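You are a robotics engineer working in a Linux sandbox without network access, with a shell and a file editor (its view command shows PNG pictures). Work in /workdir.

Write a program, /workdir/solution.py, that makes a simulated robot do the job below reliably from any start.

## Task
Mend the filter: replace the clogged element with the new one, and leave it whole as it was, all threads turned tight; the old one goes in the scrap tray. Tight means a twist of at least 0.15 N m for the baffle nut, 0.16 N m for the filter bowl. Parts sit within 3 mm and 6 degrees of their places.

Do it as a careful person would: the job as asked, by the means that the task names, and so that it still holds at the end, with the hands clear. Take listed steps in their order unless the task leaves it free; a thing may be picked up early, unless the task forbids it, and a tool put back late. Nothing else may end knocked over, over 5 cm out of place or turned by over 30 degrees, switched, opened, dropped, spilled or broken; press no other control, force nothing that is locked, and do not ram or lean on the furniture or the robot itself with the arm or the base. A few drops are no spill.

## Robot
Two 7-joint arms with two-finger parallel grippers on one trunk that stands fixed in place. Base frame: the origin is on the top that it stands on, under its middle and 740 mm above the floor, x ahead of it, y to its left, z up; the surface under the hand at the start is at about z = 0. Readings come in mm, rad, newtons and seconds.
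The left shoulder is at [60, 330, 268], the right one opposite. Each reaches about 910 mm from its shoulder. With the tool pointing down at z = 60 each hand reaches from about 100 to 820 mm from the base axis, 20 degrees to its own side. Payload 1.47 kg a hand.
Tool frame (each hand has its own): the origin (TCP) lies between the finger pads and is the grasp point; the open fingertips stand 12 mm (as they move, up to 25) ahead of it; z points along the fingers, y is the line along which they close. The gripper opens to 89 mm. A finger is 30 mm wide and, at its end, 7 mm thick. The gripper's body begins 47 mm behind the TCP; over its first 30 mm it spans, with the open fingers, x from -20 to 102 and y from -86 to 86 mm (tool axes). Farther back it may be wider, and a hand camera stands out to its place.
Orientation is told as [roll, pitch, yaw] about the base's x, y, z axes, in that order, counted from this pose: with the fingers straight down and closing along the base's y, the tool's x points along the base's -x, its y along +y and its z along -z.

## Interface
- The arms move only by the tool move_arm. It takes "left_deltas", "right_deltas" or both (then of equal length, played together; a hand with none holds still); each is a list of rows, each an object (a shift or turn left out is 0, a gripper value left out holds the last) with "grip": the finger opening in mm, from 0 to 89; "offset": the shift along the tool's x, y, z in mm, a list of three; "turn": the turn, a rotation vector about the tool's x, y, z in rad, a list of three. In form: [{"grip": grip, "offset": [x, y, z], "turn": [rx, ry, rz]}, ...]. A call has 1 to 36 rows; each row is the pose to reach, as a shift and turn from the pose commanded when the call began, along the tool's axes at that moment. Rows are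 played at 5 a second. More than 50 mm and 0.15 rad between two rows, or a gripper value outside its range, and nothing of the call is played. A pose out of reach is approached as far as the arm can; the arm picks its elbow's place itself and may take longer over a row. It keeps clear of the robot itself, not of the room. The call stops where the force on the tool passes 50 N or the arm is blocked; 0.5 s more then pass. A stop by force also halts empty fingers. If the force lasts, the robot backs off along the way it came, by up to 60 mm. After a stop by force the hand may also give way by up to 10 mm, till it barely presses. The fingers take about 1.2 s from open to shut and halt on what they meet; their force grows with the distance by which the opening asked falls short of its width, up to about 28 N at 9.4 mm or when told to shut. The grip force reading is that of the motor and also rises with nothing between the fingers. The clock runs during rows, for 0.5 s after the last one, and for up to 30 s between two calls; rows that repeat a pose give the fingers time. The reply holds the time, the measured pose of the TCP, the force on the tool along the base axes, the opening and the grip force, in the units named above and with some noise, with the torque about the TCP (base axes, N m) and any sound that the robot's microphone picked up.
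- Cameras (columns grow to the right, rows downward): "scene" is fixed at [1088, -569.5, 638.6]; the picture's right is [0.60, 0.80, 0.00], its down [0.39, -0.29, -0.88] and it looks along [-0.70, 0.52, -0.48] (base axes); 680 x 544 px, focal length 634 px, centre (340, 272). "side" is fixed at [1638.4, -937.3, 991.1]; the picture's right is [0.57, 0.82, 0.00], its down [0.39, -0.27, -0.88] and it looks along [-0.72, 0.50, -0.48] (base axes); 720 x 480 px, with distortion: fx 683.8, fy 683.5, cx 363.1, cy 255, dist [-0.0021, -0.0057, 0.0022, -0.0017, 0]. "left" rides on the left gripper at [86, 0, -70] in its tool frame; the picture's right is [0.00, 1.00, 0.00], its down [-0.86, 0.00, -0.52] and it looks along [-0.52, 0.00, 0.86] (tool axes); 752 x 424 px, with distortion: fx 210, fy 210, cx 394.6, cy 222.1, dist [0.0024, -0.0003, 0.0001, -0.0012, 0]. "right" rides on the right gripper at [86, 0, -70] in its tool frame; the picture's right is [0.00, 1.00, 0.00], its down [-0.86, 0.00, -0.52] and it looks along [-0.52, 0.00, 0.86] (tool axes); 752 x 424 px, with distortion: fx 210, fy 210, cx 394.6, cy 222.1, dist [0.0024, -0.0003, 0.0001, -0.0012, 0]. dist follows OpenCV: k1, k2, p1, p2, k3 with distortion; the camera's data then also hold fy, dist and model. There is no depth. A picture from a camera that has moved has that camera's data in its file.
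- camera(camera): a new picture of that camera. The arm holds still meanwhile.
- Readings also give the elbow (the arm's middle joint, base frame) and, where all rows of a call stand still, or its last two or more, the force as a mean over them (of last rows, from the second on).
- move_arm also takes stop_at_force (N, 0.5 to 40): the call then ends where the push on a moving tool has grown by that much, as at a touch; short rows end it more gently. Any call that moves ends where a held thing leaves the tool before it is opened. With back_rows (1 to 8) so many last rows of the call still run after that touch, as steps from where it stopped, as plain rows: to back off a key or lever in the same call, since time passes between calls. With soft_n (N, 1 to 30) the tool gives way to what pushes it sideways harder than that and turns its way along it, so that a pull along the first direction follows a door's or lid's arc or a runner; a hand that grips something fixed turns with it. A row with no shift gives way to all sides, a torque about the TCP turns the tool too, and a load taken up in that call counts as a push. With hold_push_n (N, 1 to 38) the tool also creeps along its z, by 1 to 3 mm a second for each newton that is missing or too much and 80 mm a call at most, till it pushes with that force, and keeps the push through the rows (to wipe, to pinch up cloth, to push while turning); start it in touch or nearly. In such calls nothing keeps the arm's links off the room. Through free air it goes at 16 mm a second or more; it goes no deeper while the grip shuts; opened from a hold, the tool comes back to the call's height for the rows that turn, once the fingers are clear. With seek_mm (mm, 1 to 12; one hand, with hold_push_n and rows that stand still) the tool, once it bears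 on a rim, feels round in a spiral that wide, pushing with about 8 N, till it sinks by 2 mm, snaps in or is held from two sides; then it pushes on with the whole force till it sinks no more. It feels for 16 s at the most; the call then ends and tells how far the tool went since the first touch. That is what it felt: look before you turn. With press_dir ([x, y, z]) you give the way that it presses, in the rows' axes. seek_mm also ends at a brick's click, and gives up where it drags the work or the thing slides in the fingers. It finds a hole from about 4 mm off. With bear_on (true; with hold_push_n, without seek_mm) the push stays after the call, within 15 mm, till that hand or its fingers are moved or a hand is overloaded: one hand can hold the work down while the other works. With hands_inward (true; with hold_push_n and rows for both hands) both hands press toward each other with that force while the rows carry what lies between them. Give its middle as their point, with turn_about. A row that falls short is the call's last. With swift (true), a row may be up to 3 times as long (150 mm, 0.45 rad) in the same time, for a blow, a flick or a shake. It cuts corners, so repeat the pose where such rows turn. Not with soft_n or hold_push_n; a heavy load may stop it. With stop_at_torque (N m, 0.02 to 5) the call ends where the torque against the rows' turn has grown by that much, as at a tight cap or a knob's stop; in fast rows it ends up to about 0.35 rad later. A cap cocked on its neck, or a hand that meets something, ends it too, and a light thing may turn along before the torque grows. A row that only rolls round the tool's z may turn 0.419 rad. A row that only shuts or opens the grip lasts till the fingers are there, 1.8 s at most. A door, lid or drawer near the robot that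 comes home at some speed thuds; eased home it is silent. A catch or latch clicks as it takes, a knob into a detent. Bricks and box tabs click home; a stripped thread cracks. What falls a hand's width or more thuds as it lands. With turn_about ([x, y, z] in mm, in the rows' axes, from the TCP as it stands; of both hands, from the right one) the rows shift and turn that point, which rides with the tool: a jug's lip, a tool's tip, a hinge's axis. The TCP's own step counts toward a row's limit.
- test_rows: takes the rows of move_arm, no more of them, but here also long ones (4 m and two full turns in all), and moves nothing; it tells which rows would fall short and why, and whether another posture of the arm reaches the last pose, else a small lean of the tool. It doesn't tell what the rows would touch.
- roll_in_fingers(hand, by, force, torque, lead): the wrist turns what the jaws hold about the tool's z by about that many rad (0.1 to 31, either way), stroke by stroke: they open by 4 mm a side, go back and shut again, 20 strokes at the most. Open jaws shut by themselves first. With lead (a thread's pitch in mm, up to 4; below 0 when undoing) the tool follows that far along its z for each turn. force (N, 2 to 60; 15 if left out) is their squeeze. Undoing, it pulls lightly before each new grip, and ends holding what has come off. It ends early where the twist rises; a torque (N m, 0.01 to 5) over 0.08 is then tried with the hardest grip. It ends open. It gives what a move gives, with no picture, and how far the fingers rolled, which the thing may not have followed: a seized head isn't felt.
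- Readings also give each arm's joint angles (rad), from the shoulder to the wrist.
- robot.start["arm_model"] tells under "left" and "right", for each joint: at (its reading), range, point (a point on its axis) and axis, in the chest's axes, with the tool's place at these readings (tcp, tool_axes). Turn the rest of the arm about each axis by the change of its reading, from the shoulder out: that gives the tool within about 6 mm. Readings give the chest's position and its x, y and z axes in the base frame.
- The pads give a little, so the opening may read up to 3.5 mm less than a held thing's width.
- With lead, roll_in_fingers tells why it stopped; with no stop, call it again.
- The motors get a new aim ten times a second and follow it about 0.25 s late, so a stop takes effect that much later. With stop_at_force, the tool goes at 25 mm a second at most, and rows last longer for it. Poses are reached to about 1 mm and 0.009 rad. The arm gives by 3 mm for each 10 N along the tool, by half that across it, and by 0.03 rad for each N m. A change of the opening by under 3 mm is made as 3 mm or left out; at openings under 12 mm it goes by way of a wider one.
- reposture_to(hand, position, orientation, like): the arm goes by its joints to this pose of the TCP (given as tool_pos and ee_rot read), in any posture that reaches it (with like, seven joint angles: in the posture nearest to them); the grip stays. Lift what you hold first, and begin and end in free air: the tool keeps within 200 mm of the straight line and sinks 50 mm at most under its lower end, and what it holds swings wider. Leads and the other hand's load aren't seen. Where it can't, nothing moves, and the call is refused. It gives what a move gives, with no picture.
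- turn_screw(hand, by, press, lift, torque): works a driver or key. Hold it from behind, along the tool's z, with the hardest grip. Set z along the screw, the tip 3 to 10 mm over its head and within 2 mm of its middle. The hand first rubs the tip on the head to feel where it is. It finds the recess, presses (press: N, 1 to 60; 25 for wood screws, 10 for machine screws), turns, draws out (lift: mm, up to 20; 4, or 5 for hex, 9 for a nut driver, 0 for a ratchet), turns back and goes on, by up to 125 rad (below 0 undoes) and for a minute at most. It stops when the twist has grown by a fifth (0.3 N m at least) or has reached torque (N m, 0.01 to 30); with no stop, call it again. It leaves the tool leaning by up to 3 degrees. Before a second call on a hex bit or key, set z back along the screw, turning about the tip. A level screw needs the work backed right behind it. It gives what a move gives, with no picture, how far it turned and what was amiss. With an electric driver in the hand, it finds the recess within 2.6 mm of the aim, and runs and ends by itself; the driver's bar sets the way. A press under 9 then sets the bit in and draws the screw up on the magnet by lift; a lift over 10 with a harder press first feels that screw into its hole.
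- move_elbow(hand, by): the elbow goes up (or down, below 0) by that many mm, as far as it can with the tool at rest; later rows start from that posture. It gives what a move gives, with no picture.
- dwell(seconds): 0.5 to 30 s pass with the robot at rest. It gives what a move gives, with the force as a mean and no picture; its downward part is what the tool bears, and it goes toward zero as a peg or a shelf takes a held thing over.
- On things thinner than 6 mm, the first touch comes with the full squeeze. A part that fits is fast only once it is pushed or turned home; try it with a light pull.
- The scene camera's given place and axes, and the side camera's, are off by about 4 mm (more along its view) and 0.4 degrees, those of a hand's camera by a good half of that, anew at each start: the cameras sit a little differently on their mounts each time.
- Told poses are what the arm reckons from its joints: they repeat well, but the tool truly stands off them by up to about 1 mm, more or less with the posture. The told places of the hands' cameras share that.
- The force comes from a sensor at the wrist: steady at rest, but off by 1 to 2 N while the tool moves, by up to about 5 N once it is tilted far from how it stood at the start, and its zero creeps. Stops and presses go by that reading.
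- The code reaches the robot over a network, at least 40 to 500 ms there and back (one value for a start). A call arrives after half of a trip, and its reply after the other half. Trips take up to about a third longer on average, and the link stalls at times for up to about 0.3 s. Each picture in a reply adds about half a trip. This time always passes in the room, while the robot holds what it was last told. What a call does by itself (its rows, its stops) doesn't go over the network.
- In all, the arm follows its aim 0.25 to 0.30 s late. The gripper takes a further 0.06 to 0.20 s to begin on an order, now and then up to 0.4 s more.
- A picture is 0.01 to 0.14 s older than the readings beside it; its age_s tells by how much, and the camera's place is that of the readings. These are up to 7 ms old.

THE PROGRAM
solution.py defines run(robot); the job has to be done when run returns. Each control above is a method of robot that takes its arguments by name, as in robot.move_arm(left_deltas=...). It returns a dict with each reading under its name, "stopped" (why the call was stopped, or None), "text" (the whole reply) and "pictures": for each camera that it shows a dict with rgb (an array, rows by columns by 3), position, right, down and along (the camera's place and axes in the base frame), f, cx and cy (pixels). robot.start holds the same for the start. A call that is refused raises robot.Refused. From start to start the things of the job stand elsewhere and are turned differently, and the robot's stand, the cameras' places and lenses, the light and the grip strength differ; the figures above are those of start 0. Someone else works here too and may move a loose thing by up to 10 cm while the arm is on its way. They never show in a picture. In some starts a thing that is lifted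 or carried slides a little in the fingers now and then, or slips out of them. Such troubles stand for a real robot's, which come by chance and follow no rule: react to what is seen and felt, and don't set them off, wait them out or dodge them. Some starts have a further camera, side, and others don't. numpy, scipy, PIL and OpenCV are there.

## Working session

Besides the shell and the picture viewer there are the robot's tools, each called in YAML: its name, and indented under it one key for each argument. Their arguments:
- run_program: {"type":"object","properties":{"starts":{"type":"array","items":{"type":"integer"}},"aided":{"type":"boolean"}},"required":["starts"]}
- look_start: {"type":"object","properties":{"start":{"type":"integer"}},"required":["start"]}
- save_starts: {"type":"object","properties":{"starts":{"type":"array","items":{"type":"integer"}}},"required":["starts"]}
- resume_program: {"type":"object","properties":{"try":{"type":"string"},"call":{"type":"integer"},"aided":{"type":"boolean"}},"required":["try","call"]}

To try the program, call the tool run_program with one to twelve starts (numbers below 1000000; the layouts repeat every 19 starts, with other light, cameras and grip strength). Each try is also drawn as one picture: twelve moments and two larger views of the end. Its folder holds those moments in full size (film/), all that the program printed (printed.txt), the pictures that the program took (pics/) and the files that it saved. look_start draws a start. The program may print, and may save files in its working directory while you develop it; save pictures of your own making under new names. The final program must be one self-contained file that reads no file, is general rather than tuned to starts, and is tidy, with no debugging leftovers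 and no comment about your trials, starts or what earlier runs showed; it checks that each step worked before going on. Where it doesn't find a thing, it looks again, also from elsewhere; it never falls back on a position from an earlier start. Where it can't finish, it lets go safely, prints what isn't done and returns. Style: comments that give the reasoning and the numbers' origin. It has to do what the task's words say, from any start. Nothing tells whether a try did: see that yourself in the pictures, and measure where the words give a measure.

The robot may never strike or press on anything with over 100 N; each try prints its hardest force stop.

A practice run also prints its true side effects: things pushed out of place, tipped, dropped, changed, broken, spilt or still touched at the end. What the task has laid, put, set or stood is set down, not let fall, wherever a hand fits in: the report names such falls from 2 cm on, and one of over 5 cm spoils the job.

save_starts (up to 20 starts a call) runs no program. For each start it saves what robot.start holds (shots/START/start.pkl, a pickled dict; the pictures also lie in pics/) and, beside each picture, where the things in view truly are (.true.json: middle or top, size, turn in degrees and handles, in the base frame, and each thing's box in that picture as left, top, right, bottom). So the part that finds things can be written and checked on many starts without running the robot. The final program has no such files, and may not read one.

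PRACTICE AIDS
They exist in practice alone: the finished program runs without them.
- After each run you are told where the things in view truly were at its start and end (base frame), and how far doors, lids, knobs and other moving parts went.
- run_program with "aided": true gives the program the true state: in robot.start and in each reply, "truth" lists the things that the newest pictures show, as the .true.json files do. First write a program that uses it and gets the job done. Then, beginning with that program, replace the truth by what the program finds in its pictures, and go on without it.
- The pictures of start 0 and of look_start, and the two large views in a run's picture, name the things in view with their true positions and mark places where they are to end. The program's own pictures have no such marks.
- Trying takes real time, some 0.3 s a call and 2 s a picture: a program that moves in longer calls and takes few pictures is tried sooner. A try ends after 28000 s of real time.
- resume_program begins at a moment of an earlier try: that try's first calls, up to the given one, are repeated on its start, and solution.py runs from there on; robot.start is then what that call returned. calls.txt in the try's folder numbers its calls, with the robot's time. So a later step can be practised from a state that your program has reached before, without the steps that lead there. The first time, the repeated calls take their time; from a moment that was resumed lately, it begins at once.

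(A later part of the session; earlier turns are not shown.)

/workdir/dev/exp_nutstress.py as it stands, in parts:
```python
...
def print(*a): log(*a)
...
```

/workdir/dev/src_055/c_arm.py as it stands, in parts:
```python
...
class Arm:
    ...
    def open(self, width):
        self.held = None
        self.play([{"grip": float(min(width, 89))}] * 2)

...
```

run_program:
  starts: [2013,2014,2015,2016,2017,2018,2019,53007,88123,140501,365214,612345]

```text
start 2013: the program ran to its end; ended at 974 s after 243 calls; force stops 0; side effects: none; picture: runs/055_start2013/film.png
truly, at the start (base frame, mm): new element middle [194.0, -278.0, 17.0], turned -4.0 degrees; baffle nut middle [193.0, -50.0, 103.0], turned -90.0 degrees; filter bowl middle [193.0, -50.0, 101.0], turned -90.0 degrees; bowl guard middle [193.0, -50.0, 82.0], turned -90.0 degrees; clogged element middle [193.0, -50.0, 79.0], turned -90.0 degrees; filter scrap top [284.0, 227.0, 4.0], turned -55.0 degrees; leaflet middle [501.0, -48.0, 133.0], turned -93.0 degrees; scrap tray middle [284.0, 227.0, 15.0], turned -55.0 degrees
truly, at the end (base frame, mm): new element middle [193.0, -51.0, 79.0], turned 37.0 degrees; baffle nut middle [193.0, -50.0, 103.0], turned -94.0 degrees; filter bowl middle [193.0, -50.0, 101.0], turned -77.0 degrees; bowl guard middle [193.0, -50.0, 82.0], turned -90.0 degrees; clogged element middle [285.0, 227.0, 21.0], turned -104.0 degrees; filter scrap top [284.0, 227.0, 4.0], turned -55.0 degrees
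The filter is mended.

start 2014: the program ran to its end; ended at 964 s after 198 calls; force stops 0; side effects: none; picture: runs/055_start2014/film.png
truly, at the start (base frame, mm): new element middle [647.0, -43.0, 17.0], turned 54.0 degrees; baffle nut middle [500.0, -57.0, 103.0], turned 0.0 degrees; filter bowl middle [500.0, -57.0, 101.0], turned 0.0 degrees; bowl guard middle [500.0, -57.0, 82.0], turned 0.0 degrees; clogged element middle [500.0, -57.0, 79.0], turned 0.0 degrees; filter scrap top [199.0, -135.0, 4.0], turned 12.0 degrees; leaflet middle [623.0, 190.0, 133.0], turned -4.0 degrees; scrap tray middle [199.0, -135.0, 15.0], turned 12.0 degrees
truly, at the end (base frame, mm): new element middle [500.0, -56.0, 79.0], turned 61.0 degrees; baffle nut middle [500.0, -57.0, 103.0], turned -17.0 degrees; filter bowl middle [500.0, -57.0, 101.0], turned 11.0 degrees; bowl guard middle [500.0, -57.0, 82.0], turned 0.0 degrees; clogged element middle [199.0, -136.0, 21.0], turned 57.0 degrees; filter scrap top [199.0, -135.0, 4.0], turned 12.0 degrees
The filter is mended.

start 2015: the program ran to its end; ended at 942 s after 202 calls; force stops 0; side effects: none; picture: runs/055_start2015/film.png
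truly, at the start (base frame, mm): new element middle [429.0, -139.0, 17.0], turned 120.0 degrees; baffle nut middle [207.0, -76.0, 103.0], turned -45.0 degrees; filter bowl middle [207.0, -76.0, 101.0], turned -45.0 degrees; bowl guard middle [207.0, -76.0, 82.0], turned -45.0 degrees; clogged element middle [207.0, -76.0, 79.0], turned -45.0 degrees; filter scrap top [85.0, 149.0, 4.0], turned -34.0 degrees; leaflet middle [490.0, 75.0, 133.0], turned -60.0 degrees
truly, at the end (base frame, mm): new element middle [207.0, -75.0, 79.0], turned -172.0 degrees; baffle nut middle [207.0, -76.0, 103.0], turned -79.0 degrees; filter bowl middle [207.0, -76.0, 101.0], turned -33.0 degrees; bowl guard middle [207.0, -76.0, 82.0], turned -47.0 degrees; clogged element middle [84.0, 151.0, 21.0], turned -36.0 degrees; filter scrap top [85.0, 149.0, 4.0], turned -34.0 degrees
The filter is mended.

start 2016: the program ran to its end; ended at 953 s after 197 calls; force stops 0; side effects: none; picture: runs/055_start2016/film.png
truly, at the start (base frame, mm): new element middle [496.0, 158.0, 17.0], turned -33.0 degrees; baffle nut middle [600.0, 57.0, 103.0], turned -180.0 degrees; filter bowl middle [600.0, 57.0, 101.0], turned 180.0 degrees; bowl guard middle [600.0, 57.0, 82.0], turned 180.0 degrees; clogged element middle [600.0, 57.0, 79.0], turned -180.0 degrees; filter scrap top [767.0, 48.0, 4.0], turned -174.0 degrees
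truly, at the end (base frame, mm): new element middle [599.0, 57.0, 79.0], turned -38.0 degrees; baffle nut middle [600.0, 57.0, 103.0], turned 165.0 degrees; filter bowl middle [600.0, 57.0, 101.0], turned -167.0 degrees; bowl guard middle [600.0, 57.0, 82.0], turned 178.0 degrees; clogged element middle [750.0, 48.0, 21.0], turned -175.0 degrees; filter scrap top [767.0, 48.0, 4.0], turned -174.0 degrees
The filter is mended.

start 2017: the program ran to its end; ended at 1016 s after 220 calls; force stops 0; side effects: none; picture: runs/055_start2017/film.png
truly, at the start (base frame, mm): new element middle [369.0, -247.0, 17.0], turned -152.0 degrees; baffle nut middle [172.0, -182.0, 103.0], turned -45.0 degrees; filter bowl middle [172.0, -182.0, 101.0], turned -45.0 degrees; bowl guard middle [172.0, -182.0, 82.0], turned -45.0 degrees; clogged element middle [172.0, -182.0, 79.0], turned -45.0 degrees; filter scrap top [108.0, 106.0, 4.0], turned -74.0 degrees; leaflet middle [474.0, 41.0, 133.0], turned -48.0 degrees
truly, at the end (base frame, mm): new element middle [171.0, -181.0, 79.0], turned -99.0 degrees; baffle nut middle [172.0, -182.0, 103.0], turned -64.0 degrees; filter bowl middle [172.0, -182.0, 101.0], turned -33.0 degrees; bowl guard middle [172.0, -182.0, 82.0], turned -44.0 degrees; clogged element middle [110.0, 106.0, 21.0], turned -69.0 degrees; filter scrap top [108.0, 106.0, 4.0], turned -74.0 degrees
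Setback: the fingers missed the new element.
The filter is mended.

start 2018: the program ran to its end; ended at 914 s after 193 calls; force stops 0; side effects: none; picture: runs/055_start2018/film.png
truly, at the start (base frame, mm): new element middle [424.0, -161.0, 17.0], turned 67.0 degrees; baffle nut middle [313.0, -182.0, 103.0], turned -45.0 degrees; filter bowl middle [313.0, -182.0, 101.0], turned -45.0 degrees; bowl guard middle [313.0, -182.0, 82.0], turned -45.0 degrees; clogged element middle [313.0, -182.0, 79.0], turned -45.0 degrees; filter scrap top [154.0, 95.0, 4.0], turned -23.0 degrees; leaflet middle [524.0, 116.0, 133.0], turned -65.0 degrees
truly, at the end (base frame, mm): new element middle [313.0, -182.0, 79.0], turned 70.0 degrees; baffle nut middle [313.0, -182.0, 103.0], turned -55.0 degrees; filter bowl middle [313.0, -182.0, 101.0], turned -34.0 degrees; bowl guard middle [313.0, -182.0, 82.0], turned -44.0 degrees; clogged element middle [156.0, 91.0, 21.0], turned 2.0 degrees; filter scrap top [154.0, 95.0, 4.0], turned -23.0 degrees
The filter is mended.

start 2019: the program ran to its end; ended at 968 s after 195 calls; force stops 0; side effects: none; picture: runs/055_start2019/film.png
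truly, at the start (base frame, mm): new element middle [488.0, -53.0, 17.0], turned -142.0 degrees; baffle nut middle [600.0, 57.0, 103.0], turned 180.0 degrees; filter bowl middle [600.0, 57.0, 101.0], turned 180.0 degrees; bowl guard middle [600.0, 57.0, 82.0], turned 180.0 degrees; clogged element middle [600.0, 57.0, 79.0], turned 180.0 degrees; filter scrap top [832.0, 154.0, 4.0], turned 147.0 degrees
truly, at the end (base frame, mm): new element middle [600.0, 58.0, 79.0], turned -128.0 degrees; baffle nut middle [600.0, 57.0, 103.0], turned 170.0 degrees; filter bowl middle [600.0, 57.0, 101.0], turned -175.0 degrees; bowl guard middle [600.0, 57.0, 82.0], turned 180.0 degrees; clogged element middle [817.0, 161.0, 21.0], turned -172.0 degrees; filter scrap top [832.0, 154.0, 4.0], turned 147.0 degrees
The filter is mended.

start 53007: the program ran to its end; ended at 985 s after 214 calls; force stops 0; side effects: none; picture: runs/055_start53007/film.png
truly, at the start (base frame, mm): new element middle [657.0, 134.0, 17.0], turned -49.0 degrees; baffle nut middle [600.0, 57.0, 103.0], turned 180.0 degrees; filter bowl middle [600.0, 57.0, 101.0], turned 180.0 degrees; bowl guard middle [600.0, 57.0, 82.0], turned 180.0 degrees; clogged element middle [600.0, 57.0, 79.0], turned 180.0 degrees; filter scrap top [888.0, 127.0, 4.0], turned 147.0 degrees
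truly, at the end (base frame, mm): new element middle [600.0, 57.0, 79.0], turned 13.0 degrees; baffle nut middle [600.0, 57.0, 103.0], turned 176.0 degrees; filter bowl middle [600.0, 57.0, 101.0], turned -167.0 degrees; bowl guard middle [600.0, 57.0, 82.0], turned -179.0 degrees; clogged element middle [875.0, 137.0, 21.0], turned -166.0 degrees; filter scrap top [888.0, 127.0, 4.0], turned 147.0 degrees
The filter is mended.

start 88123: the program ran to its end; ended at 972 s after 210 calls; force stops 0; side effects: none; picture: runs/055_start88123/film.png
truly, at the start (base frame, mm): new element middle [429.0, -139.0, 17.0], turned 120.0 degrees; baffle nut middle [207.0, -76.0, 103.0], turned -45.0 degrees; filter bowl middle [207.0, -76.0, 101.0], turned -45.0 degrees; bowl guard middle [207.0, -76.0, 82.0], turned -45.0 degrees; clogged element middle [207.0, -76.0, 79.0], turned -45.0 degrees; filter scrap top [85.0, 149.0, 4.0], turned -34.0 degrees; leaflet middle [490.0, 75.0, 133.0], turned -60.0 degrees
truly, at the end (base frame, mm): new element middle [207.0, -76.0, 79.0], turned 164.0 degrees; baffle nut middle [207.0, -76.0, 103.0], turned -63.0 degrees; filter bowl middle [207.0, -76.0, 101.0], turned -31.0 degrees; bowl guard middle [207.0, -76.0, 82.0], turned -46.0 degrees; clogged element middle [83.0, 148.0, 21.0], turned -36.0 degrees; filter scrap top [85.0, 149.0, 4.0], turned -34.0 degrees
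Setback: the new element has moved.
The filter is mended.

start 140501: the program ran to its end; ended at 969 s after 208 calls; force stops 0; side effects: none; picture: runs/055_start140501/film.png
truly, at the start (base frame, mm): new element middle [415.0, 123.0, 17.0], turned -167.0 degrees; baffle nut middle [600.0, 57.0, 103.0], turned 180.0 degrees; filter bowl middle [600.0, 57.0, 101.0], turned 180.0 degrees; bowl guard middle [600.0, 57.0, 82.0], turned 180.0 degrees; clogged element middle [600.0, 57.0, 79.0], turned 180.0 degrees; filter scrap top [866.0, 147.0, 4.0], turned 150.0 degrees; leaflet middle [593.0, -217.0, 133.0], turned 165.0 degrees
truly, at the end (base frame, mm): new element middle [600.0, 57.0, 79.0], turned -165.0 degrees; baffle nut middle [600.0, 57.0, 103.0], turned 178.0 degrees; filter bowl middle [600.0, 57.0, 101.0], turned -168.0 degrees; bowl guard middle [600.0, 57.0, 82.0], turned -179.0 degrees; clogged element middle [848.0, 156.0, 21.0], turned -165.0 degrees; filter scrap top [866.0, 147.0, 4.0], turned 150.0 degrees
Setback: the fingers missed the bowl guard.
The filter is mended.

start 365214: the program ran to its end; ended at 941 s after 196 calls; force stops 0; side effects: none; picture: runs/055_start365214/film.png
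truly, at the start (base frame, mm): new element middle [415.0, 123.0, 17.0], turned -167.0 degrees; baffle nut middle [600.0, 57.0, 103.0], turned -180.0 degrees; filter bowl middle [600.0, 57.0, 101.0], turned 180.0 degrees; bowl guard middle [600.0, 57.0, 82.0], turned 180.0 degrees; clogged element middle [600.0, 57.0, 79.0], turned -180.0 degrees; filter scrap top [865.0, 147.0, 4.0], turned 150.0 degrees; leaflet middle [593.0, -217.0, 133.0], turned 165.0 degrees
truly, at the end (base frame, mm): new element middle [600.0, 56.0, 79.0], turned -165.0 degrees; baffle nut middle [600.0, 57.0, 103.0], turned 177.0 degrees; filter bowl middle [600.0, 57.0, 101.0], turned -162.0 degrees; bowl guard middle [600.0, 57.0, 82.0], turned 179.0 degrees; clogged element middle [853.0, 156.0, 21.0], turned -165.0 degrees; filter scrap top [865.0, 147.0, 4.0], turned 150.0 degrees
The filter is mended.

start 612345: the program ran to its end; ended at 987 s after 213 calls; force stops 0; side effects: none; picture: runs/055_start612345/film.png
truly, at the start (base frame, mm): new element middle [457.0, -343.0, 17.0], turned 13.0 degrees; baffle nut middle [207.0, -217.0, 103.0], turned -45.0 degrees; filter bowl middle [207.0, -217.0, 101.0], turned -45.0 degrees; bowl guard middle [207.0, -217.0, 82.0], turned -45.0 degrees; clogged element middle [207.0, -217.0, 79.0], turned -45.0 degrees; filter scrap top [104.0, 102.0, 4.0], turned -67.0 degrees; leaflet middle [511.0, -69.0, 133.0], turned -32.0 degrees
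truly, at the end (base frame, mm): new element middle [207.0, -217.0, 79.0], turned 39.0 degrees; baffle nut middle [207.0, -217.0, 103.0], turned -49.0 degrees; filter bowl middle [207.0, -217.0, 101.0], turned -29.0 degrees; bowl guard middle [207.0, -217.0, 82.0], turned -45.0 degrees; clogged element middle [104.0, 102.0, 21.0], turned -34.0 degrees; filter scrap top [104.0, 102.0, 4.0], turned -67.0 degrees
Setback: the fingers missed the new element.
The filter is mended.
```

```bash
cd /workdir && for s in 2017 140501 612345 88123; do echo "== $s: $(ls runs/055_start$s/pics/*.png | xargs -n1 basename | sed 's/.png//' | tr '\n' ' ' | cut -c1-520)"; done; sed -n 1,4p runs/055_start2017/calls.txt; ls runs/055_start2017/pics | head -5
```

```text
== 2017: 000_left 000_right 000_scene 000_side 006_left 007_right 013_right 017_right 021_right 024_right 038_right 045_right 076_right 081_right 110_right 116_right 127_right 133_right 136_right 138_right 147_right 150_right 152_right 156_right 167_right 174_right 176_right 180_right 201_right 203_right 207_right 227_right 229_right 233_right 243_right 
== 140501: 000_left 000_right 000_scene 000_side 006_left 007_right 012_left 015_left 019_left 022_left 036_left 043_left 074_left 079_left 108_left 113_left 125_left 131_left 134_left 136_left 140_left 151_left 153_left 157_left 178_left 180_left 185_left 202_left 205_left 213_left 216_left 218_left 222_left 229_left 
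== 612345: 000_left 000_right 000_scene 000_side 006_left 007_right 013_right 017_right 021_right 024_right 038_right 045_right 076_right 081_right 110_right 115_right 127_right 132_right 136_right 138_right 146_right 150_right 152_right 156_right 165_right 172_right 174_right 178_right 199_right 201_right 205_right 225_right 227_right 231_right 
== 88123: 000_left 000_right 000_scene 000_side 006_left 007_right 011_right 015_right 019_right 022_right 036_right 043_right 074_right 079_right 108_right 113_right 125_right 128_right 133_right 137_right 139_right 144_right 146_right 150_right 161_right 163_right 167_right 175_right 192_right 195_right 199_right 216_right 219_right 223_right 
1 0.2 s test_rows
2 3.1 s move_arm
3 3.3 s test_rows
4 5.7 s move_arm
000_left.json
000_left.png
000_right.json
000_right.png
000_scene.json
```

```bash
cd /workdir && python3 - <<'EOF'
from PIL import Image, ImageDraw
rows=[(2017,'right',[136,138,147,150]),(140501,'left',[202,205,213,216]),(612345,'right',[136,138,146,150]),(88123,'right',[137,139,144,146])]
W,H=376,212
im=Image.new('RGB',(W*4,H*4))
for r,(s,c,ns) in enumerate(rows):
    for k,n in enumerate(ns):
        p=Image.open(f'runs/055_start{s}/pics/{n:03d}_{c}.png').resize((W,H))
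        ImageDraw.Draw(p).text((4,4),f'{s} call {n}',fill='yellow')
        im.paste(p,(k*W,r*H))
im.save('dev/misses.png')
EOF
```

```text
(no output)
```

View /workdir/dev/misses.png

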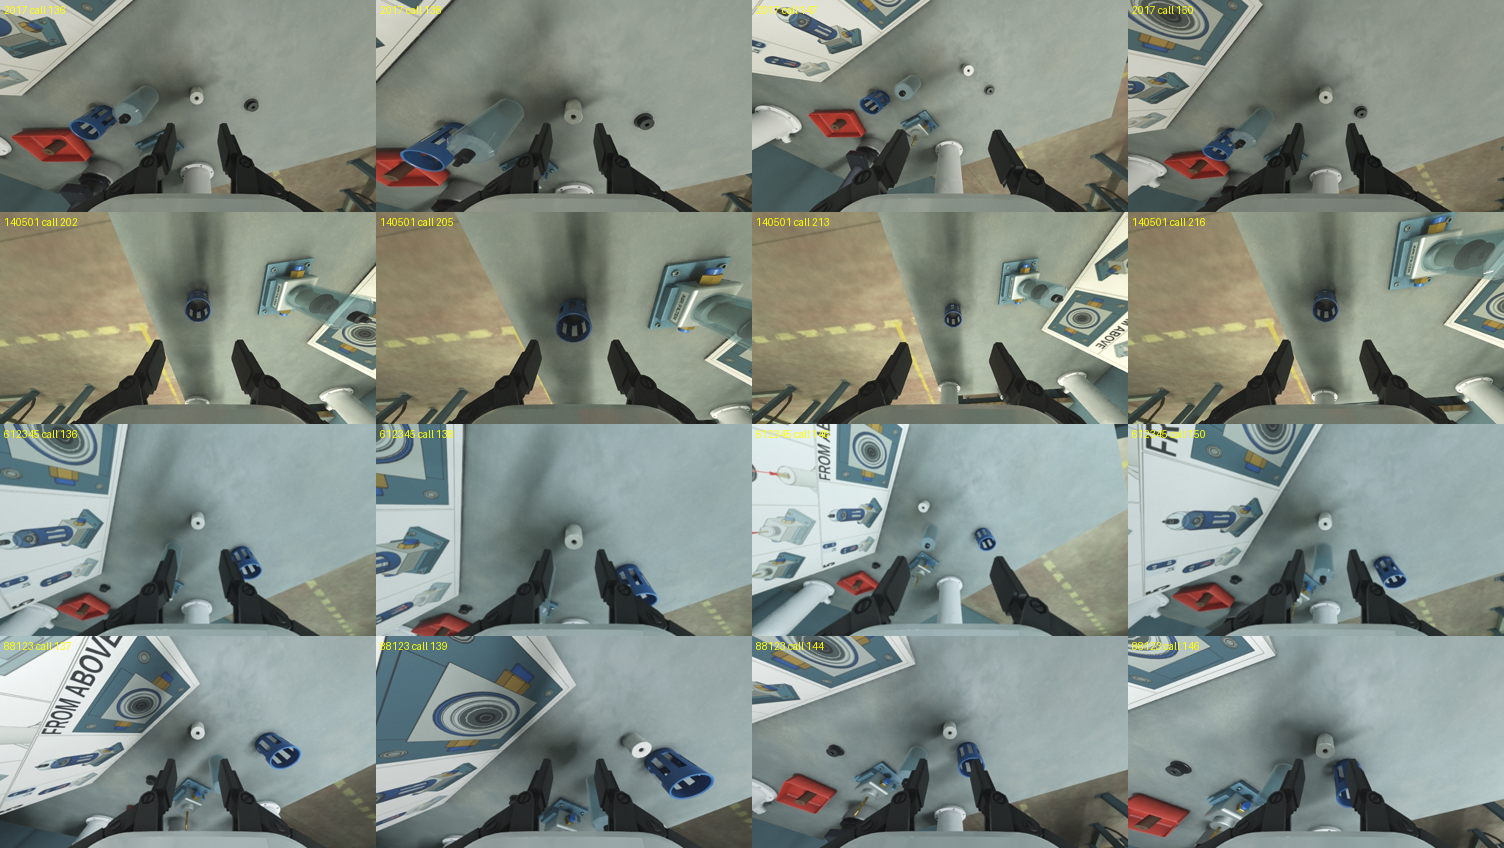

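run_program:
  starts: [7003,15561,24680,39999,71234,123457,250013,333331,480077,565656,808081,918273]

```text
start 7003: the program ran to its end; ended at 1011 s after 208 calls; force stops 0; side effects: none; picture: runs/056_start7003/film.png
truly, at the start (base frame, mm): new element middle [403.0, -256.0, 17.0], turned 147.0 degrees; baffle nut middle [313.0, -182.0, 103.0], turned -45.0 degrees; filter bowl middle [313.0, -182.0, 101.0], turned -45.0 degrees; bowl guard middle [313.0, -182.0, 82.0], turned -45.0 degrees; clogged element middle [313.0, -182.0, 79.0], turned -45.0 degrees; filter scrap top [179.0, -48.0, 4.0], turned -19.0 degrees; leaflet middle [540.0, -8.0, 133.0], turned -48.0 degrees
truly, at the end (base frame, mm): new element middle [313.0, -182.0, 79.0], turned 175.0 degrees; baffle nut middle [313.0, -182.0, 103.0], turned -26.0 degrees; filter bowl middle [313.0, -182.0, 101.0], turned -32.0 degrees; bowl guard middle [313.0, -182.0, 82.0], turned -44.0 degrees; clogged element middle [179.0, -48.0, 21.0], turned -8.0 degrees; filter scrap top [179.0, -48.0, 4.0], turned -19.0 degrees
Setback: the baffle nut has moved.
The filter is mended.

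start 15561: the program ran to its end; ended at 1009 s after 200 calls; force stops 0; side effects: none; picture: runs/056_start15561/film.png
truly, at the start (base frame, mm): new element middle [647.0, -43.0, 17.0], turned 54.0 degrees; baffle nut middle [500.0, -57.0, 103.0], turned 0.0 degrees; filter bowl middle [500.0, -57.0, 101.0], turned 0.0 degrees; bowl guard middle [500.0, -57.0, 82.0], turned 0.0 degrees; clogged element middle [500.0, -57.0, 79.0], turned 0.0 degrees; filter scrap top [199.0, -135.0, 4.0], turned 12.0 degrees; leaflet middle [623.0, 190.0, 133.0], turned -4.0 degrees; scrap tray middle [199.0, -135.0, 15.0], turned 12.0 degrees
truly, at the end (base frame, mm): new element middle [500.0, -56.0, 79.0], turned 61.0 degrees; baffle nut middle [500.0, -57.0, 103.0], turned -26.0 degrees; filter bowl middle [500.0, -57.0, 101.0], turned 13.0 degrees; bowl guard middle [500.0, -57.0, 82.0], turned 0.0 degrees; clogged element middle [201.0, -138.0, 21.0], turned 57.0 degrees; filter scrap top [199.0, -135.0, 4.0], turned 12.0 degrees
The filter is mended.

start 24680: the program ran to its end; ended at 1139 s after 318 calls; force stops 0; side effects: none; picture: runs/056_start24680/film.png
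truly, at the start (base frame, mm): new element middle [194.0, -278.0, 17.0], turned -4.0 degrees; baffle nut middle [193.0, -50.0, 103.0], turned -90.0 degrees; filter bowl middle [193.0, -50.0, 101.0], turned -90.0 degrees; bowl guard middle [193.0, -50.0, 82.0], turned -90.0 degrees; clogged element middle [193.0, -50.0, 79.0], turned -90.0 degrees; filter scrap top [284.0, 227.0, 4.0], turned -55.0 degrees; leaflet middle [501.0, -48.0, 133.0], turned -93.0 degrees; scrap tray middle [284.0, 227.0, 15.0], turned -55.0 degrees
truly, at the end (base frame, mm): new element middle [193.0, -50.0, 79.0], turned 29.0 degrees; baffle nut middle [193.0, -50.0, 103.0], turned -95.0 degrees; filter bowl middle [193.0, -50.0, 101.0], turned -85.0 degrees; bowl guard middle [193.0, -50.0, 82.0], turned -90.0 degrees; clogged element middle [287.0, 225.0, 21.0], turned -104.0 degrees; filter scrap top [284.0, 227.0, 4.0], turned -55.0 degrees
Setback: the new element slipped out of the fingers.
Setback: the new element slipped out of the fingers.
The filter is mended.

start 39999: the program ran to its end; ended at 942 s after 202 calls; force stops 0; side effects: none; picture: runs/056_start39999/film.png
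truly, at the start (base frame, mm): new element middle [424.0, -161.0, 17.0], turned 67.0 degrees; baffle nut middle [313.0, -182.0, 103.0], turned -45.0 degrees; filter bowl middle [313.0, -182.0, 101.0], turned -45.0 degrees; bowl guard middle [313.0, -182.0, 82.0], turned -45.0 degrees; clogged element middle [313.0, -182.0, 79.0], turned -45.0 degrees; filter scrap top [154.0, 95.0, 4.0], turned -23.0 degrees; leaflet middle [524.0, 116.0, 133.0], turned -65.0 degrees; scrap tray middle [154.0, 95.0, 15.0], turned -23.0 degrees
truly, at the end (base frame, mm): new element middle [314.0, -182.0, 79.0], turned 63.0 degrees; baffle nut middle [313.0, -182.0, 103.0], turned -71.0 degrees; filter bowl middle [313.0, -182.0, 101.0], turned -24.0 degrees; bowl guard middle [313.0, -182.0, 82.0], turned -46.0 degrees; clogged element middle [154.0, 94.0, 21.0], turned 5.0 degrees; filter scrap top [154.0, 95.0, 4.0], turned -23.0 degrees
The filter is mended.

start 71234: the program ran to its end; ended at 966 s after 199 calls; force stops 0; side effects: none; picture: runs/056_start71234/film.png
truly, at the start (base frame, mm): new element middle [369.0, -247.0, 17.0], turned -152.0 degrees; baffle nut middle [172.0, -182.0, 103.0], turned -45.0 degrees; filter bowl middle [172.0, -182.0, 101.0], turned -45.0 degrees; bowl guard middle [172.0, -182.0, 82.0], turned -45.0 degrees; clogged element middle [172.0, -182.0, 79.0], turned -45.0 degrees; filter scrap top [108.0, 106.0, 4.0], turned -74.0 degrees; leaflet middle [474.0, 41.0, 133.0], turned -48.0 degrees; scrap tray middle [108.0, 106.0, 15.0], turned -74.0 degrees
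truly, at the end (base frame, mm): new element middle [172.0, -182.0, 79.0], turned -115.0 degrees; baffle nut middle [172.0, -182.0, 103.0], turned -77.0 degrees; filter bowl middle [172.0, -182.0, 101.0], turned -58.0 degrees; bowl guard middle [172.0, -182.0, 82.0], turned -45.0 degrees; clogged element middle [108.0, 105.0, 21.0], turned -70.0 degrees; filter scrap top [108.0, 106.0, 4.0], turned -74.0 degrees
The filter is mended.

start 123457: the program ran to its end; ended at 969 s after 218 calls; force stops 0; side effects: none; picture: runs/056_start123457/film.png
truly, at the start (base frame, mm): new element middle [425.0, -104.0, 17.0], turned 89.0 degrees; baffle nut middle [313.0, -182.0, 103.0], turned -45.0 degrees; filter bowl middle [313.0, -182.0, 101.0], turned -45.0 degrees; bowl guard middle [313.0, -182.0, 82.0], turned -45.0 degrees; clogged element middle [313.0, -182.0, 79.0], turned -45.0 degrees; filter scrap top [203.0, -32.0, 4.0], turned -60.0 degrees; scrap tray middle [203.0, -32.0, 15.0], turned -60.0 degrees
truly, at the end (base frame, mm): new element middle [314.0, -182.0, 79.0], turned 88.0 degrees; baffle nut middle [313.0, -182.0, 103.0], turned -44.0 degrees; filter bowl middle [313.0, -182.0, 101.0], turned -38.0 degrees; bowl guard middle [313.0, -182.0, 82.0], turned -44.0 degrees; clogged element middle [204.0, -32.0, 21.0], turned -26.0 degrees; filter scrap top [203.0, -32.0, 4.0], turned -60.0 degrees
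Setback: the baffle nut has moved.
The filter is mended.

start 250013: the program ran to its end; ended at 990 s after 209 calls; force stops 0; side effects: none; picture: runs/056_start250013/film.png
truly, at the start (base frame, mm): new element middle [403.0, -256.0, 17.0], turned 147.0 degrees; baffle nut middle [313.0, -182.0, 103.0], turned -45.0 degrees; filter bowl middle [313.0, -182.0, 101.0], turned -45.0 degrees; bowl guard middle [313.0, -182.0, 82.0], turned -45.0 degrees; clogged element middle [313.0, -182.0, 79.0], turned -45.0 degrees; filter scrap top [179.0, -48.0, 4.0], turned -19.0 degrees; leaflet middle [540.0, -8.0, 133.0], turned -48.0 degrees
truly, at the end (base frame, mm): new element middle [313.0, -182.0, 79.0], turned 43.0 degrees; baffle nut middle [313.0, -182.0, 103.0], turned -81.0 degrees; filter bowl middle [313.0, -182.0, 101.0], turned -33.0 degrees; bowl guard middle [313.0, -182.0, 82.0], turned -46.0 degrees; clogged element middle [179.0, -48.0, 21.0], turned -6.0 degrees; filter scrap top [179.0, -48.0, 4.0], turned -19.0 degrees
Setback: the new element has moved.
The filter is mended.

start 333331: the program ran to its end; ended at 928 s after 197 calls; force stops 0; side effects: none; picture: runs/056_start333331/film.png
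truly, at the start (base frame, mm): new element middle [425.0, -104.0, 17.0], turned 89.0 degrees; baffle nut middle [313.0, -182.0, 103.0], turned -45.0 degrees; filter bowl middle [313.0, -182.0, 101.0], turned -45.0 degrees; bowl guard middle [313.0, -182.0, 82.0], turned -45.0 degrees; clogged element middle [313.0, -182.0, 79.0], turned -45.0 degrees; filter scrap top [203.0, -32.0, 4.0], turned -60.0 degrees; leaflet middle [633.0, -49.0, 133.0], turned -43.0 degrees; scrap tray middle [203.0, -32.0, 15.0], turned -60.0 degrees
truly, at the end (base frame, mm): new element middle [314.0, -182.0, 79.0], turned 87.0 degrees; baffle nut middle [313.0, -182.0, 103.0], turned -80.0 degrees; filter bowl middle [313.0, -182.0, 101.0], turned -32.0 degrees; bowl guard middle [313.0, -182.0, 82.0], turned -46.0 degrees; clogged element middle [202.0, -32.0, 21.0], turned -28.0 degrees; filter scrap top [203.0, -32.0, 4.0], turned -60.0 degrees
The filter is mended.

start 480077: the program ran to its end; ended at 1083 s after 257 calls; force stops 0; side effects: none; picture: runs/056_start480077/film.png
truly, at the start (base frame, mm): new element middle [424.0, -161.0, 17.0], turned 67.0 degrees; baffle nut middle [313.0, -182.0, 103.0], turned -45.0 degrees; filter bowl middle [313.0, -182.0, 101.0], turned -45.0 degrees; bowl guard middle [313.0, -182.0, 82.0], turned -45.0 degrees; clogged element middle [313.0, -182.0, 79.0], turned -45.0 degrees; filter scrap top [154.0, 95.0, 4.0], turned -23.0 degrees; leaflet middle [524.0, 116.0, 133.0], turned -65.0 degrees
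truly, at the end (base frame, mm): new element middle [313.0, -182.0, 79.0], turned 70.0 degrees; baffle nut middle [313.0, -182.0, 103.0], turned -63.0 degrees; filter bowl middle [313.0, -182.0, 101.0], turned -33.0 degrees; bowl guard middle [313.0, -182.0, 82.0], turned -40.0 degrees; clogged element middle [153.0, 95.0, 21.0], turned 5.0 degrees; filter scrap top [154.0, 95.0, 4.0], turned -23.0 degrees
Setback: the baffle nut slipped out of the fingers.
Setback: the baffle nut slipped out of the fingers.
The filter is mended.

start 565656: the program ran to its end; ended at 986 s after 208 calls; force stops 0; side effects: none; picture: runs/056_start565656/film.png
truly, at the start (base frame, mm): new element middle [514.0, -351.0, 17.0], turned 170.0 degrees; baffle nut middle [278.0, -146.0, 103.0], turned -45.0 degrees; filter bowl middle [278.0, -146.0, 101.0], turned -45.0 degrees; bowl guard middle [278.0, -146.0, 82.0], turned -45.0 degrees; filter scrap top [180.0, 86.0, 4.0], turned -81.0 degrees; leaflet middle [510.0, 89.0, 133.0], turned -51.0 degrees; scrap tray middle [180.0, 86.0, 15.0], turned -81.0 degrees
truly, at the end (base frame, mm): new element middle [277.0, -146.0, 79.0], turned -141.0 degrees; baffle nut middle [278.0, -146.0, 103.0], turned -71.0 degrees; filter bowl middle [278.0, -146.0, 101.0], turned -35.0 degrees; bowl guard middle [278.0, -146.0, 82.0], turned -47.0 degrees; clogged element middle [181.0, 84.0, 21.0], turned -42.0 degrees; filter scrap top [180.0, 86.0, 4.0], turned -81.0 degrees
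The filter is mended.

start 808081: the program ran to its end; ended at 948 s after 194 calls; force stops 0; side effects: none; picture: runs/056_start808081/film.png
truly, at the start (base frame, mm): new element middle [403.0, -256.0, 17.0], turned 147.0 degrees; baffle nut middle [313.0, -182.0, 103.0], turned -45.0 degrees; filter bowl middle [313.0, -182.0, 101.0], turned -45.0 degrees; bowl guard middle [313.0, -182.0, 82.0], turned -45.0 degrees; clogged element middle [313.0, -182.0, 79.0], turned -45.0 degrees; filter scrap top [179.0, -48.0, 4.0], turned -19.0 degrees; leaflet middle [540.0, -8.0, 133.0], turned -48.0 degrees; scrap tray middle [179.0, -48.0, 15.0], turned -19.0 degrees
truly, at the end (base frame, mm): new element middle [313.0, -182.0, 79.0], turned -122.0 degrees; baffle nut middle [313.0, -182.0, 103.0], turned -65.0 degrees; filter bowl middle [313.0, -182.0, 101.0], turned -33.0 degrees; bowl guard middle [313.0, -182.0, 82.0], turned -45.0 degrees; clogged element middle [177.0, -47.0, 21.0], turned -5.0 degrees; filter scrap top [179.0, -48.0, 4.0], turned -19.0 degrees
The filter is mended.

start 918273: the program ran to its end; ended at 941 s after 196 calls; force stops 0; side effects: none; picture: runs/056_start918273/film.png
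truly, at the start (base frame, mm): new element middle [369.0, -247.0, 17.0], turned -152.0 degrees; baffle nut middle [172.0, -182.0, 103.0], turned -45.0 degrees; filter bowl middle [172.0, -182.0, 101.0], turned -45.0 degrees; bowl guard middle [172.0, -182.0, 82.0], turned -45.0 degrees; clogged element middle [172.0, -182.0, 79.0], turned -45.0 degrees; filter scrap top [108.0, 106.0, 4.0], turned -74.0 degrees; leaflet middle [474.0, 41.0, 133.0], turned -48.0 degrees
truly, at the end (base frame, mm): new element middle [171.0, -182.0, 79.0], turned -114.0 degrees; baffle nut middle [172.0, -182.0, 103.0], turned -120.0 degrees; filter bowl middle [172.0, -182.0, 101.0], turned -25.0 degrees; bowl guard middle [172.0, -182.0, 82.0], turned -45.0 degrees; clogged element middle [108.0, 110.0, 21.0], turned -68.0 degrees; filter scrap top [108.0, 106.0, 4.0], turned -74.0 degrees
The filter is mended.
```

```bash
cd /workdir && cmp solution.py dev/solution_055.py && for s in 7003 39999 918273; do echo "$s: $(grep roll_in runs/056_start$s/calls.txt | awk '{print $1}' | tr '\n' ' ')"; done
cat > dev/exp_twist.py <<'EOF'
import numpy as np
def run(robot):
    r = robot.start
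    side = min(('left', 'right'), key=lambda s: r[s + '_tool_pos'][2])
    key = side + '_deltas'
    name = 'baffle nut' if r[side + '_width'] < 42 else 'filter bowl'
    def yaw():
        t = [t for t in robot.camera(camera=side).get('truth', []) if t['name'] == name]
        return t and t[0]['yaw']
    zero = r[side + '_wrist_torque'][2]
    r = robot.move_arm(**{key: [{'grip': 0}] * 4})
    out = [(round(r[side + '_wrist_torque'][2] - zero, 3), yaw())]
    for k in range(12):
        r = robot.move_arm(**{key: [{'turn': [0, 0, 0.012]}] * 3})
        out.append((round(r[side + '_wrist_torque'][2] - zero, 3), yaw()))
    print(name, 'tighten (twist, true yaw):', out)
EOF
cp dev/exp_twist.py solution.py
```

```text
7003: 44 45 72 73 74 153 154 155 156 157 177 178 179 
39999: 43 44 71 72 73 141 142 143 144 145 166 167 168 
918273: 44 45 72 73 74 139 140 141 142 143 163 164 165 166 
```

resume_program:
  try: "runs/056_start7003"
  call: 157
  aided: true

```text
start 7003: the program ran to its end; ended at 826 s after 26 calls; force stops 0; side effects: filter baffle is still touched; picture: runs/057_start7003/film.png
truly, at the start (base frame, mm): new element middle [403.0, -256.0, 17.0], turned 147.0 degrees; baffle nut middle [313.0, -182.0, 103.0], turned -45.0 degrees; filter bowl middle [313.0, -182.0, 101.0], turned -45.0 degrees; bowl guard middle [313.0, -182.0, 82.0], turned -45.0 degrees; clogged element middle [313.0, -182.0, 79.0], turned -45.0 degrees; filter scrap top [179.0, -48.0, 4.0], turned -19.0 degrees; leaflet middle [540.0, -8.0, 133.0], turned -48.0 degrees
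truly, at the end (base frame, mm): new element middle [313.0, -182.0, 79.0], turned 175.0 degrees; baffle nut middle [313.0, -182.0, 103.0], turned -29.0 degrees; filter bowl middle [511.0, -343.0, 51.0], turned -66.0 degrees; bowl guard middle [373.0, -423.0, 32.0], turned -92.0 degrees; clogged element middle [179.0, -48.0, 21.0], turned -8.0 degrees; filter scrap top [179.0, -48.0, 4.0], turned -19.0 degrees; scrap tray middle [179.0, -48.0, 15.0], turned -19.0 degrees; leaflet middle [540.0, -8.0, 133.0], turned -48.0 degrees
baffle nut tighten (twist, true yaw): [(0.11, -26.0), (0.13, -26.0), (0.26, -26.0), (0.21, -27.0), (0.21, -27.0), (0.33, -27.0), (0.17, -27.0), (0.43, -28.0), (0.45, -28.0), (0.45, -28.0), (0.4, -29.0), (0.39, -29.0), (0.38, -29.0)]
```

resume_program:
  try: "runs/056_start39999"
  call: 168
  aided: true

```text
start 39999: the program ran to its end; ended at 885 s after 26 calls; force stops 0; side effects: filter bowl is still touched; picture: runs/058_start39999/film.png
truly, at the start (base frame, mm): new element middle [424.0, -161.0, 17.0], turned 67.0 degrees; baffle nut middle [313.0, -182.0, 103.0], turned -45.0 degrees; filter bowl middle [313.0, -182.0, 101.0], turned -45.0 degrees; bowl guard middle [313.0, -182.0, 82.0], turned -45.0 degrees; clogged element middle [313.0, -182.0, 79.0], turned -45.0 degrees; filter scrap top [154.0, 95.0, 4.0], turned -23.0 degrees; leaflet middle [524.0, 116.0, 133.0], turned -65.0 degrees; scrap tray middle [154.0, 95.0, 15.0], turned -23.0 degrees
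truly, at the end (base frame, mm): new element middle [314.0, -182.0, 79.0], turned 63.0 degrees; baffle nut middle [313.0, -182.0, 103.0], turned -71.0 degrees; filter bowl middle [313.0, -182.0, 101.0], turned -25.0 degrees; bowl guard middle [474.0, -322.0, 32.0], turned -74.0 degrees; clogged element middle [154.0, 94.0, 21.0], turned 5.0 degrees; filter scrap top [154.0, 95.0, 4.0], turned -23.0 degrees; scrap tray middle [154.0, 95.0, 15.0], turned -23.0 degrees; leaflet middle [524.0, 116.0, 133.0], turned -65.0 degrees
filter bowl tighten (twist, true yaw): [(0.0, -24.0), (0.25, -24.0), (0.32, -25.0), (0.86, -25.0), (1.02, -25.0), (0.94, -25.0), (0.81, -25.0), (0.94, -25.0), (0.74, -25.0), (0.69, -25.0), (0.68, -25.0), (0.7, -25.0), (0.64, -25.0)]
```

```bash
cd /workdir && cp dev/solution_055.py solution.py && cmp solution.py runs/056_start918273/solution.py && python3 -m py_compile solution.py && echo identical && wc -l solution.py && grep -c -E "pickle|truth|open\(['\"]" solution.py; tail -14 solution.py; cat runs/05[56]_start*/printed.txt | sort | uniq -c
```

```text
identical
1445 solution.py
0
            arm.park()


def run(robot):
    job = Job(robot)
    try:
        job.mend()
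        print("The filter is mended.")
    except Setback:
        print("Not done: " + "; ".join(f"{verb} {part.name}" for verb, part, _ in job.to_do) + ".")
    try:
        job.insist(job.withdraw)
    except Setback:
        print("The hands couldn't be taken away.")
      2 Setback: the baffle nut has moved.
      2 Setback: the baffle nut slipped out of the fingers.
      1 Setback: the fingers missed the bowl guard.
      2 Setback: the fingers missed the new element.
      2 Setback: the new element has moved.
      2 Setback: the new element slipped out of the fingers.
     24 The filter is mended.
```

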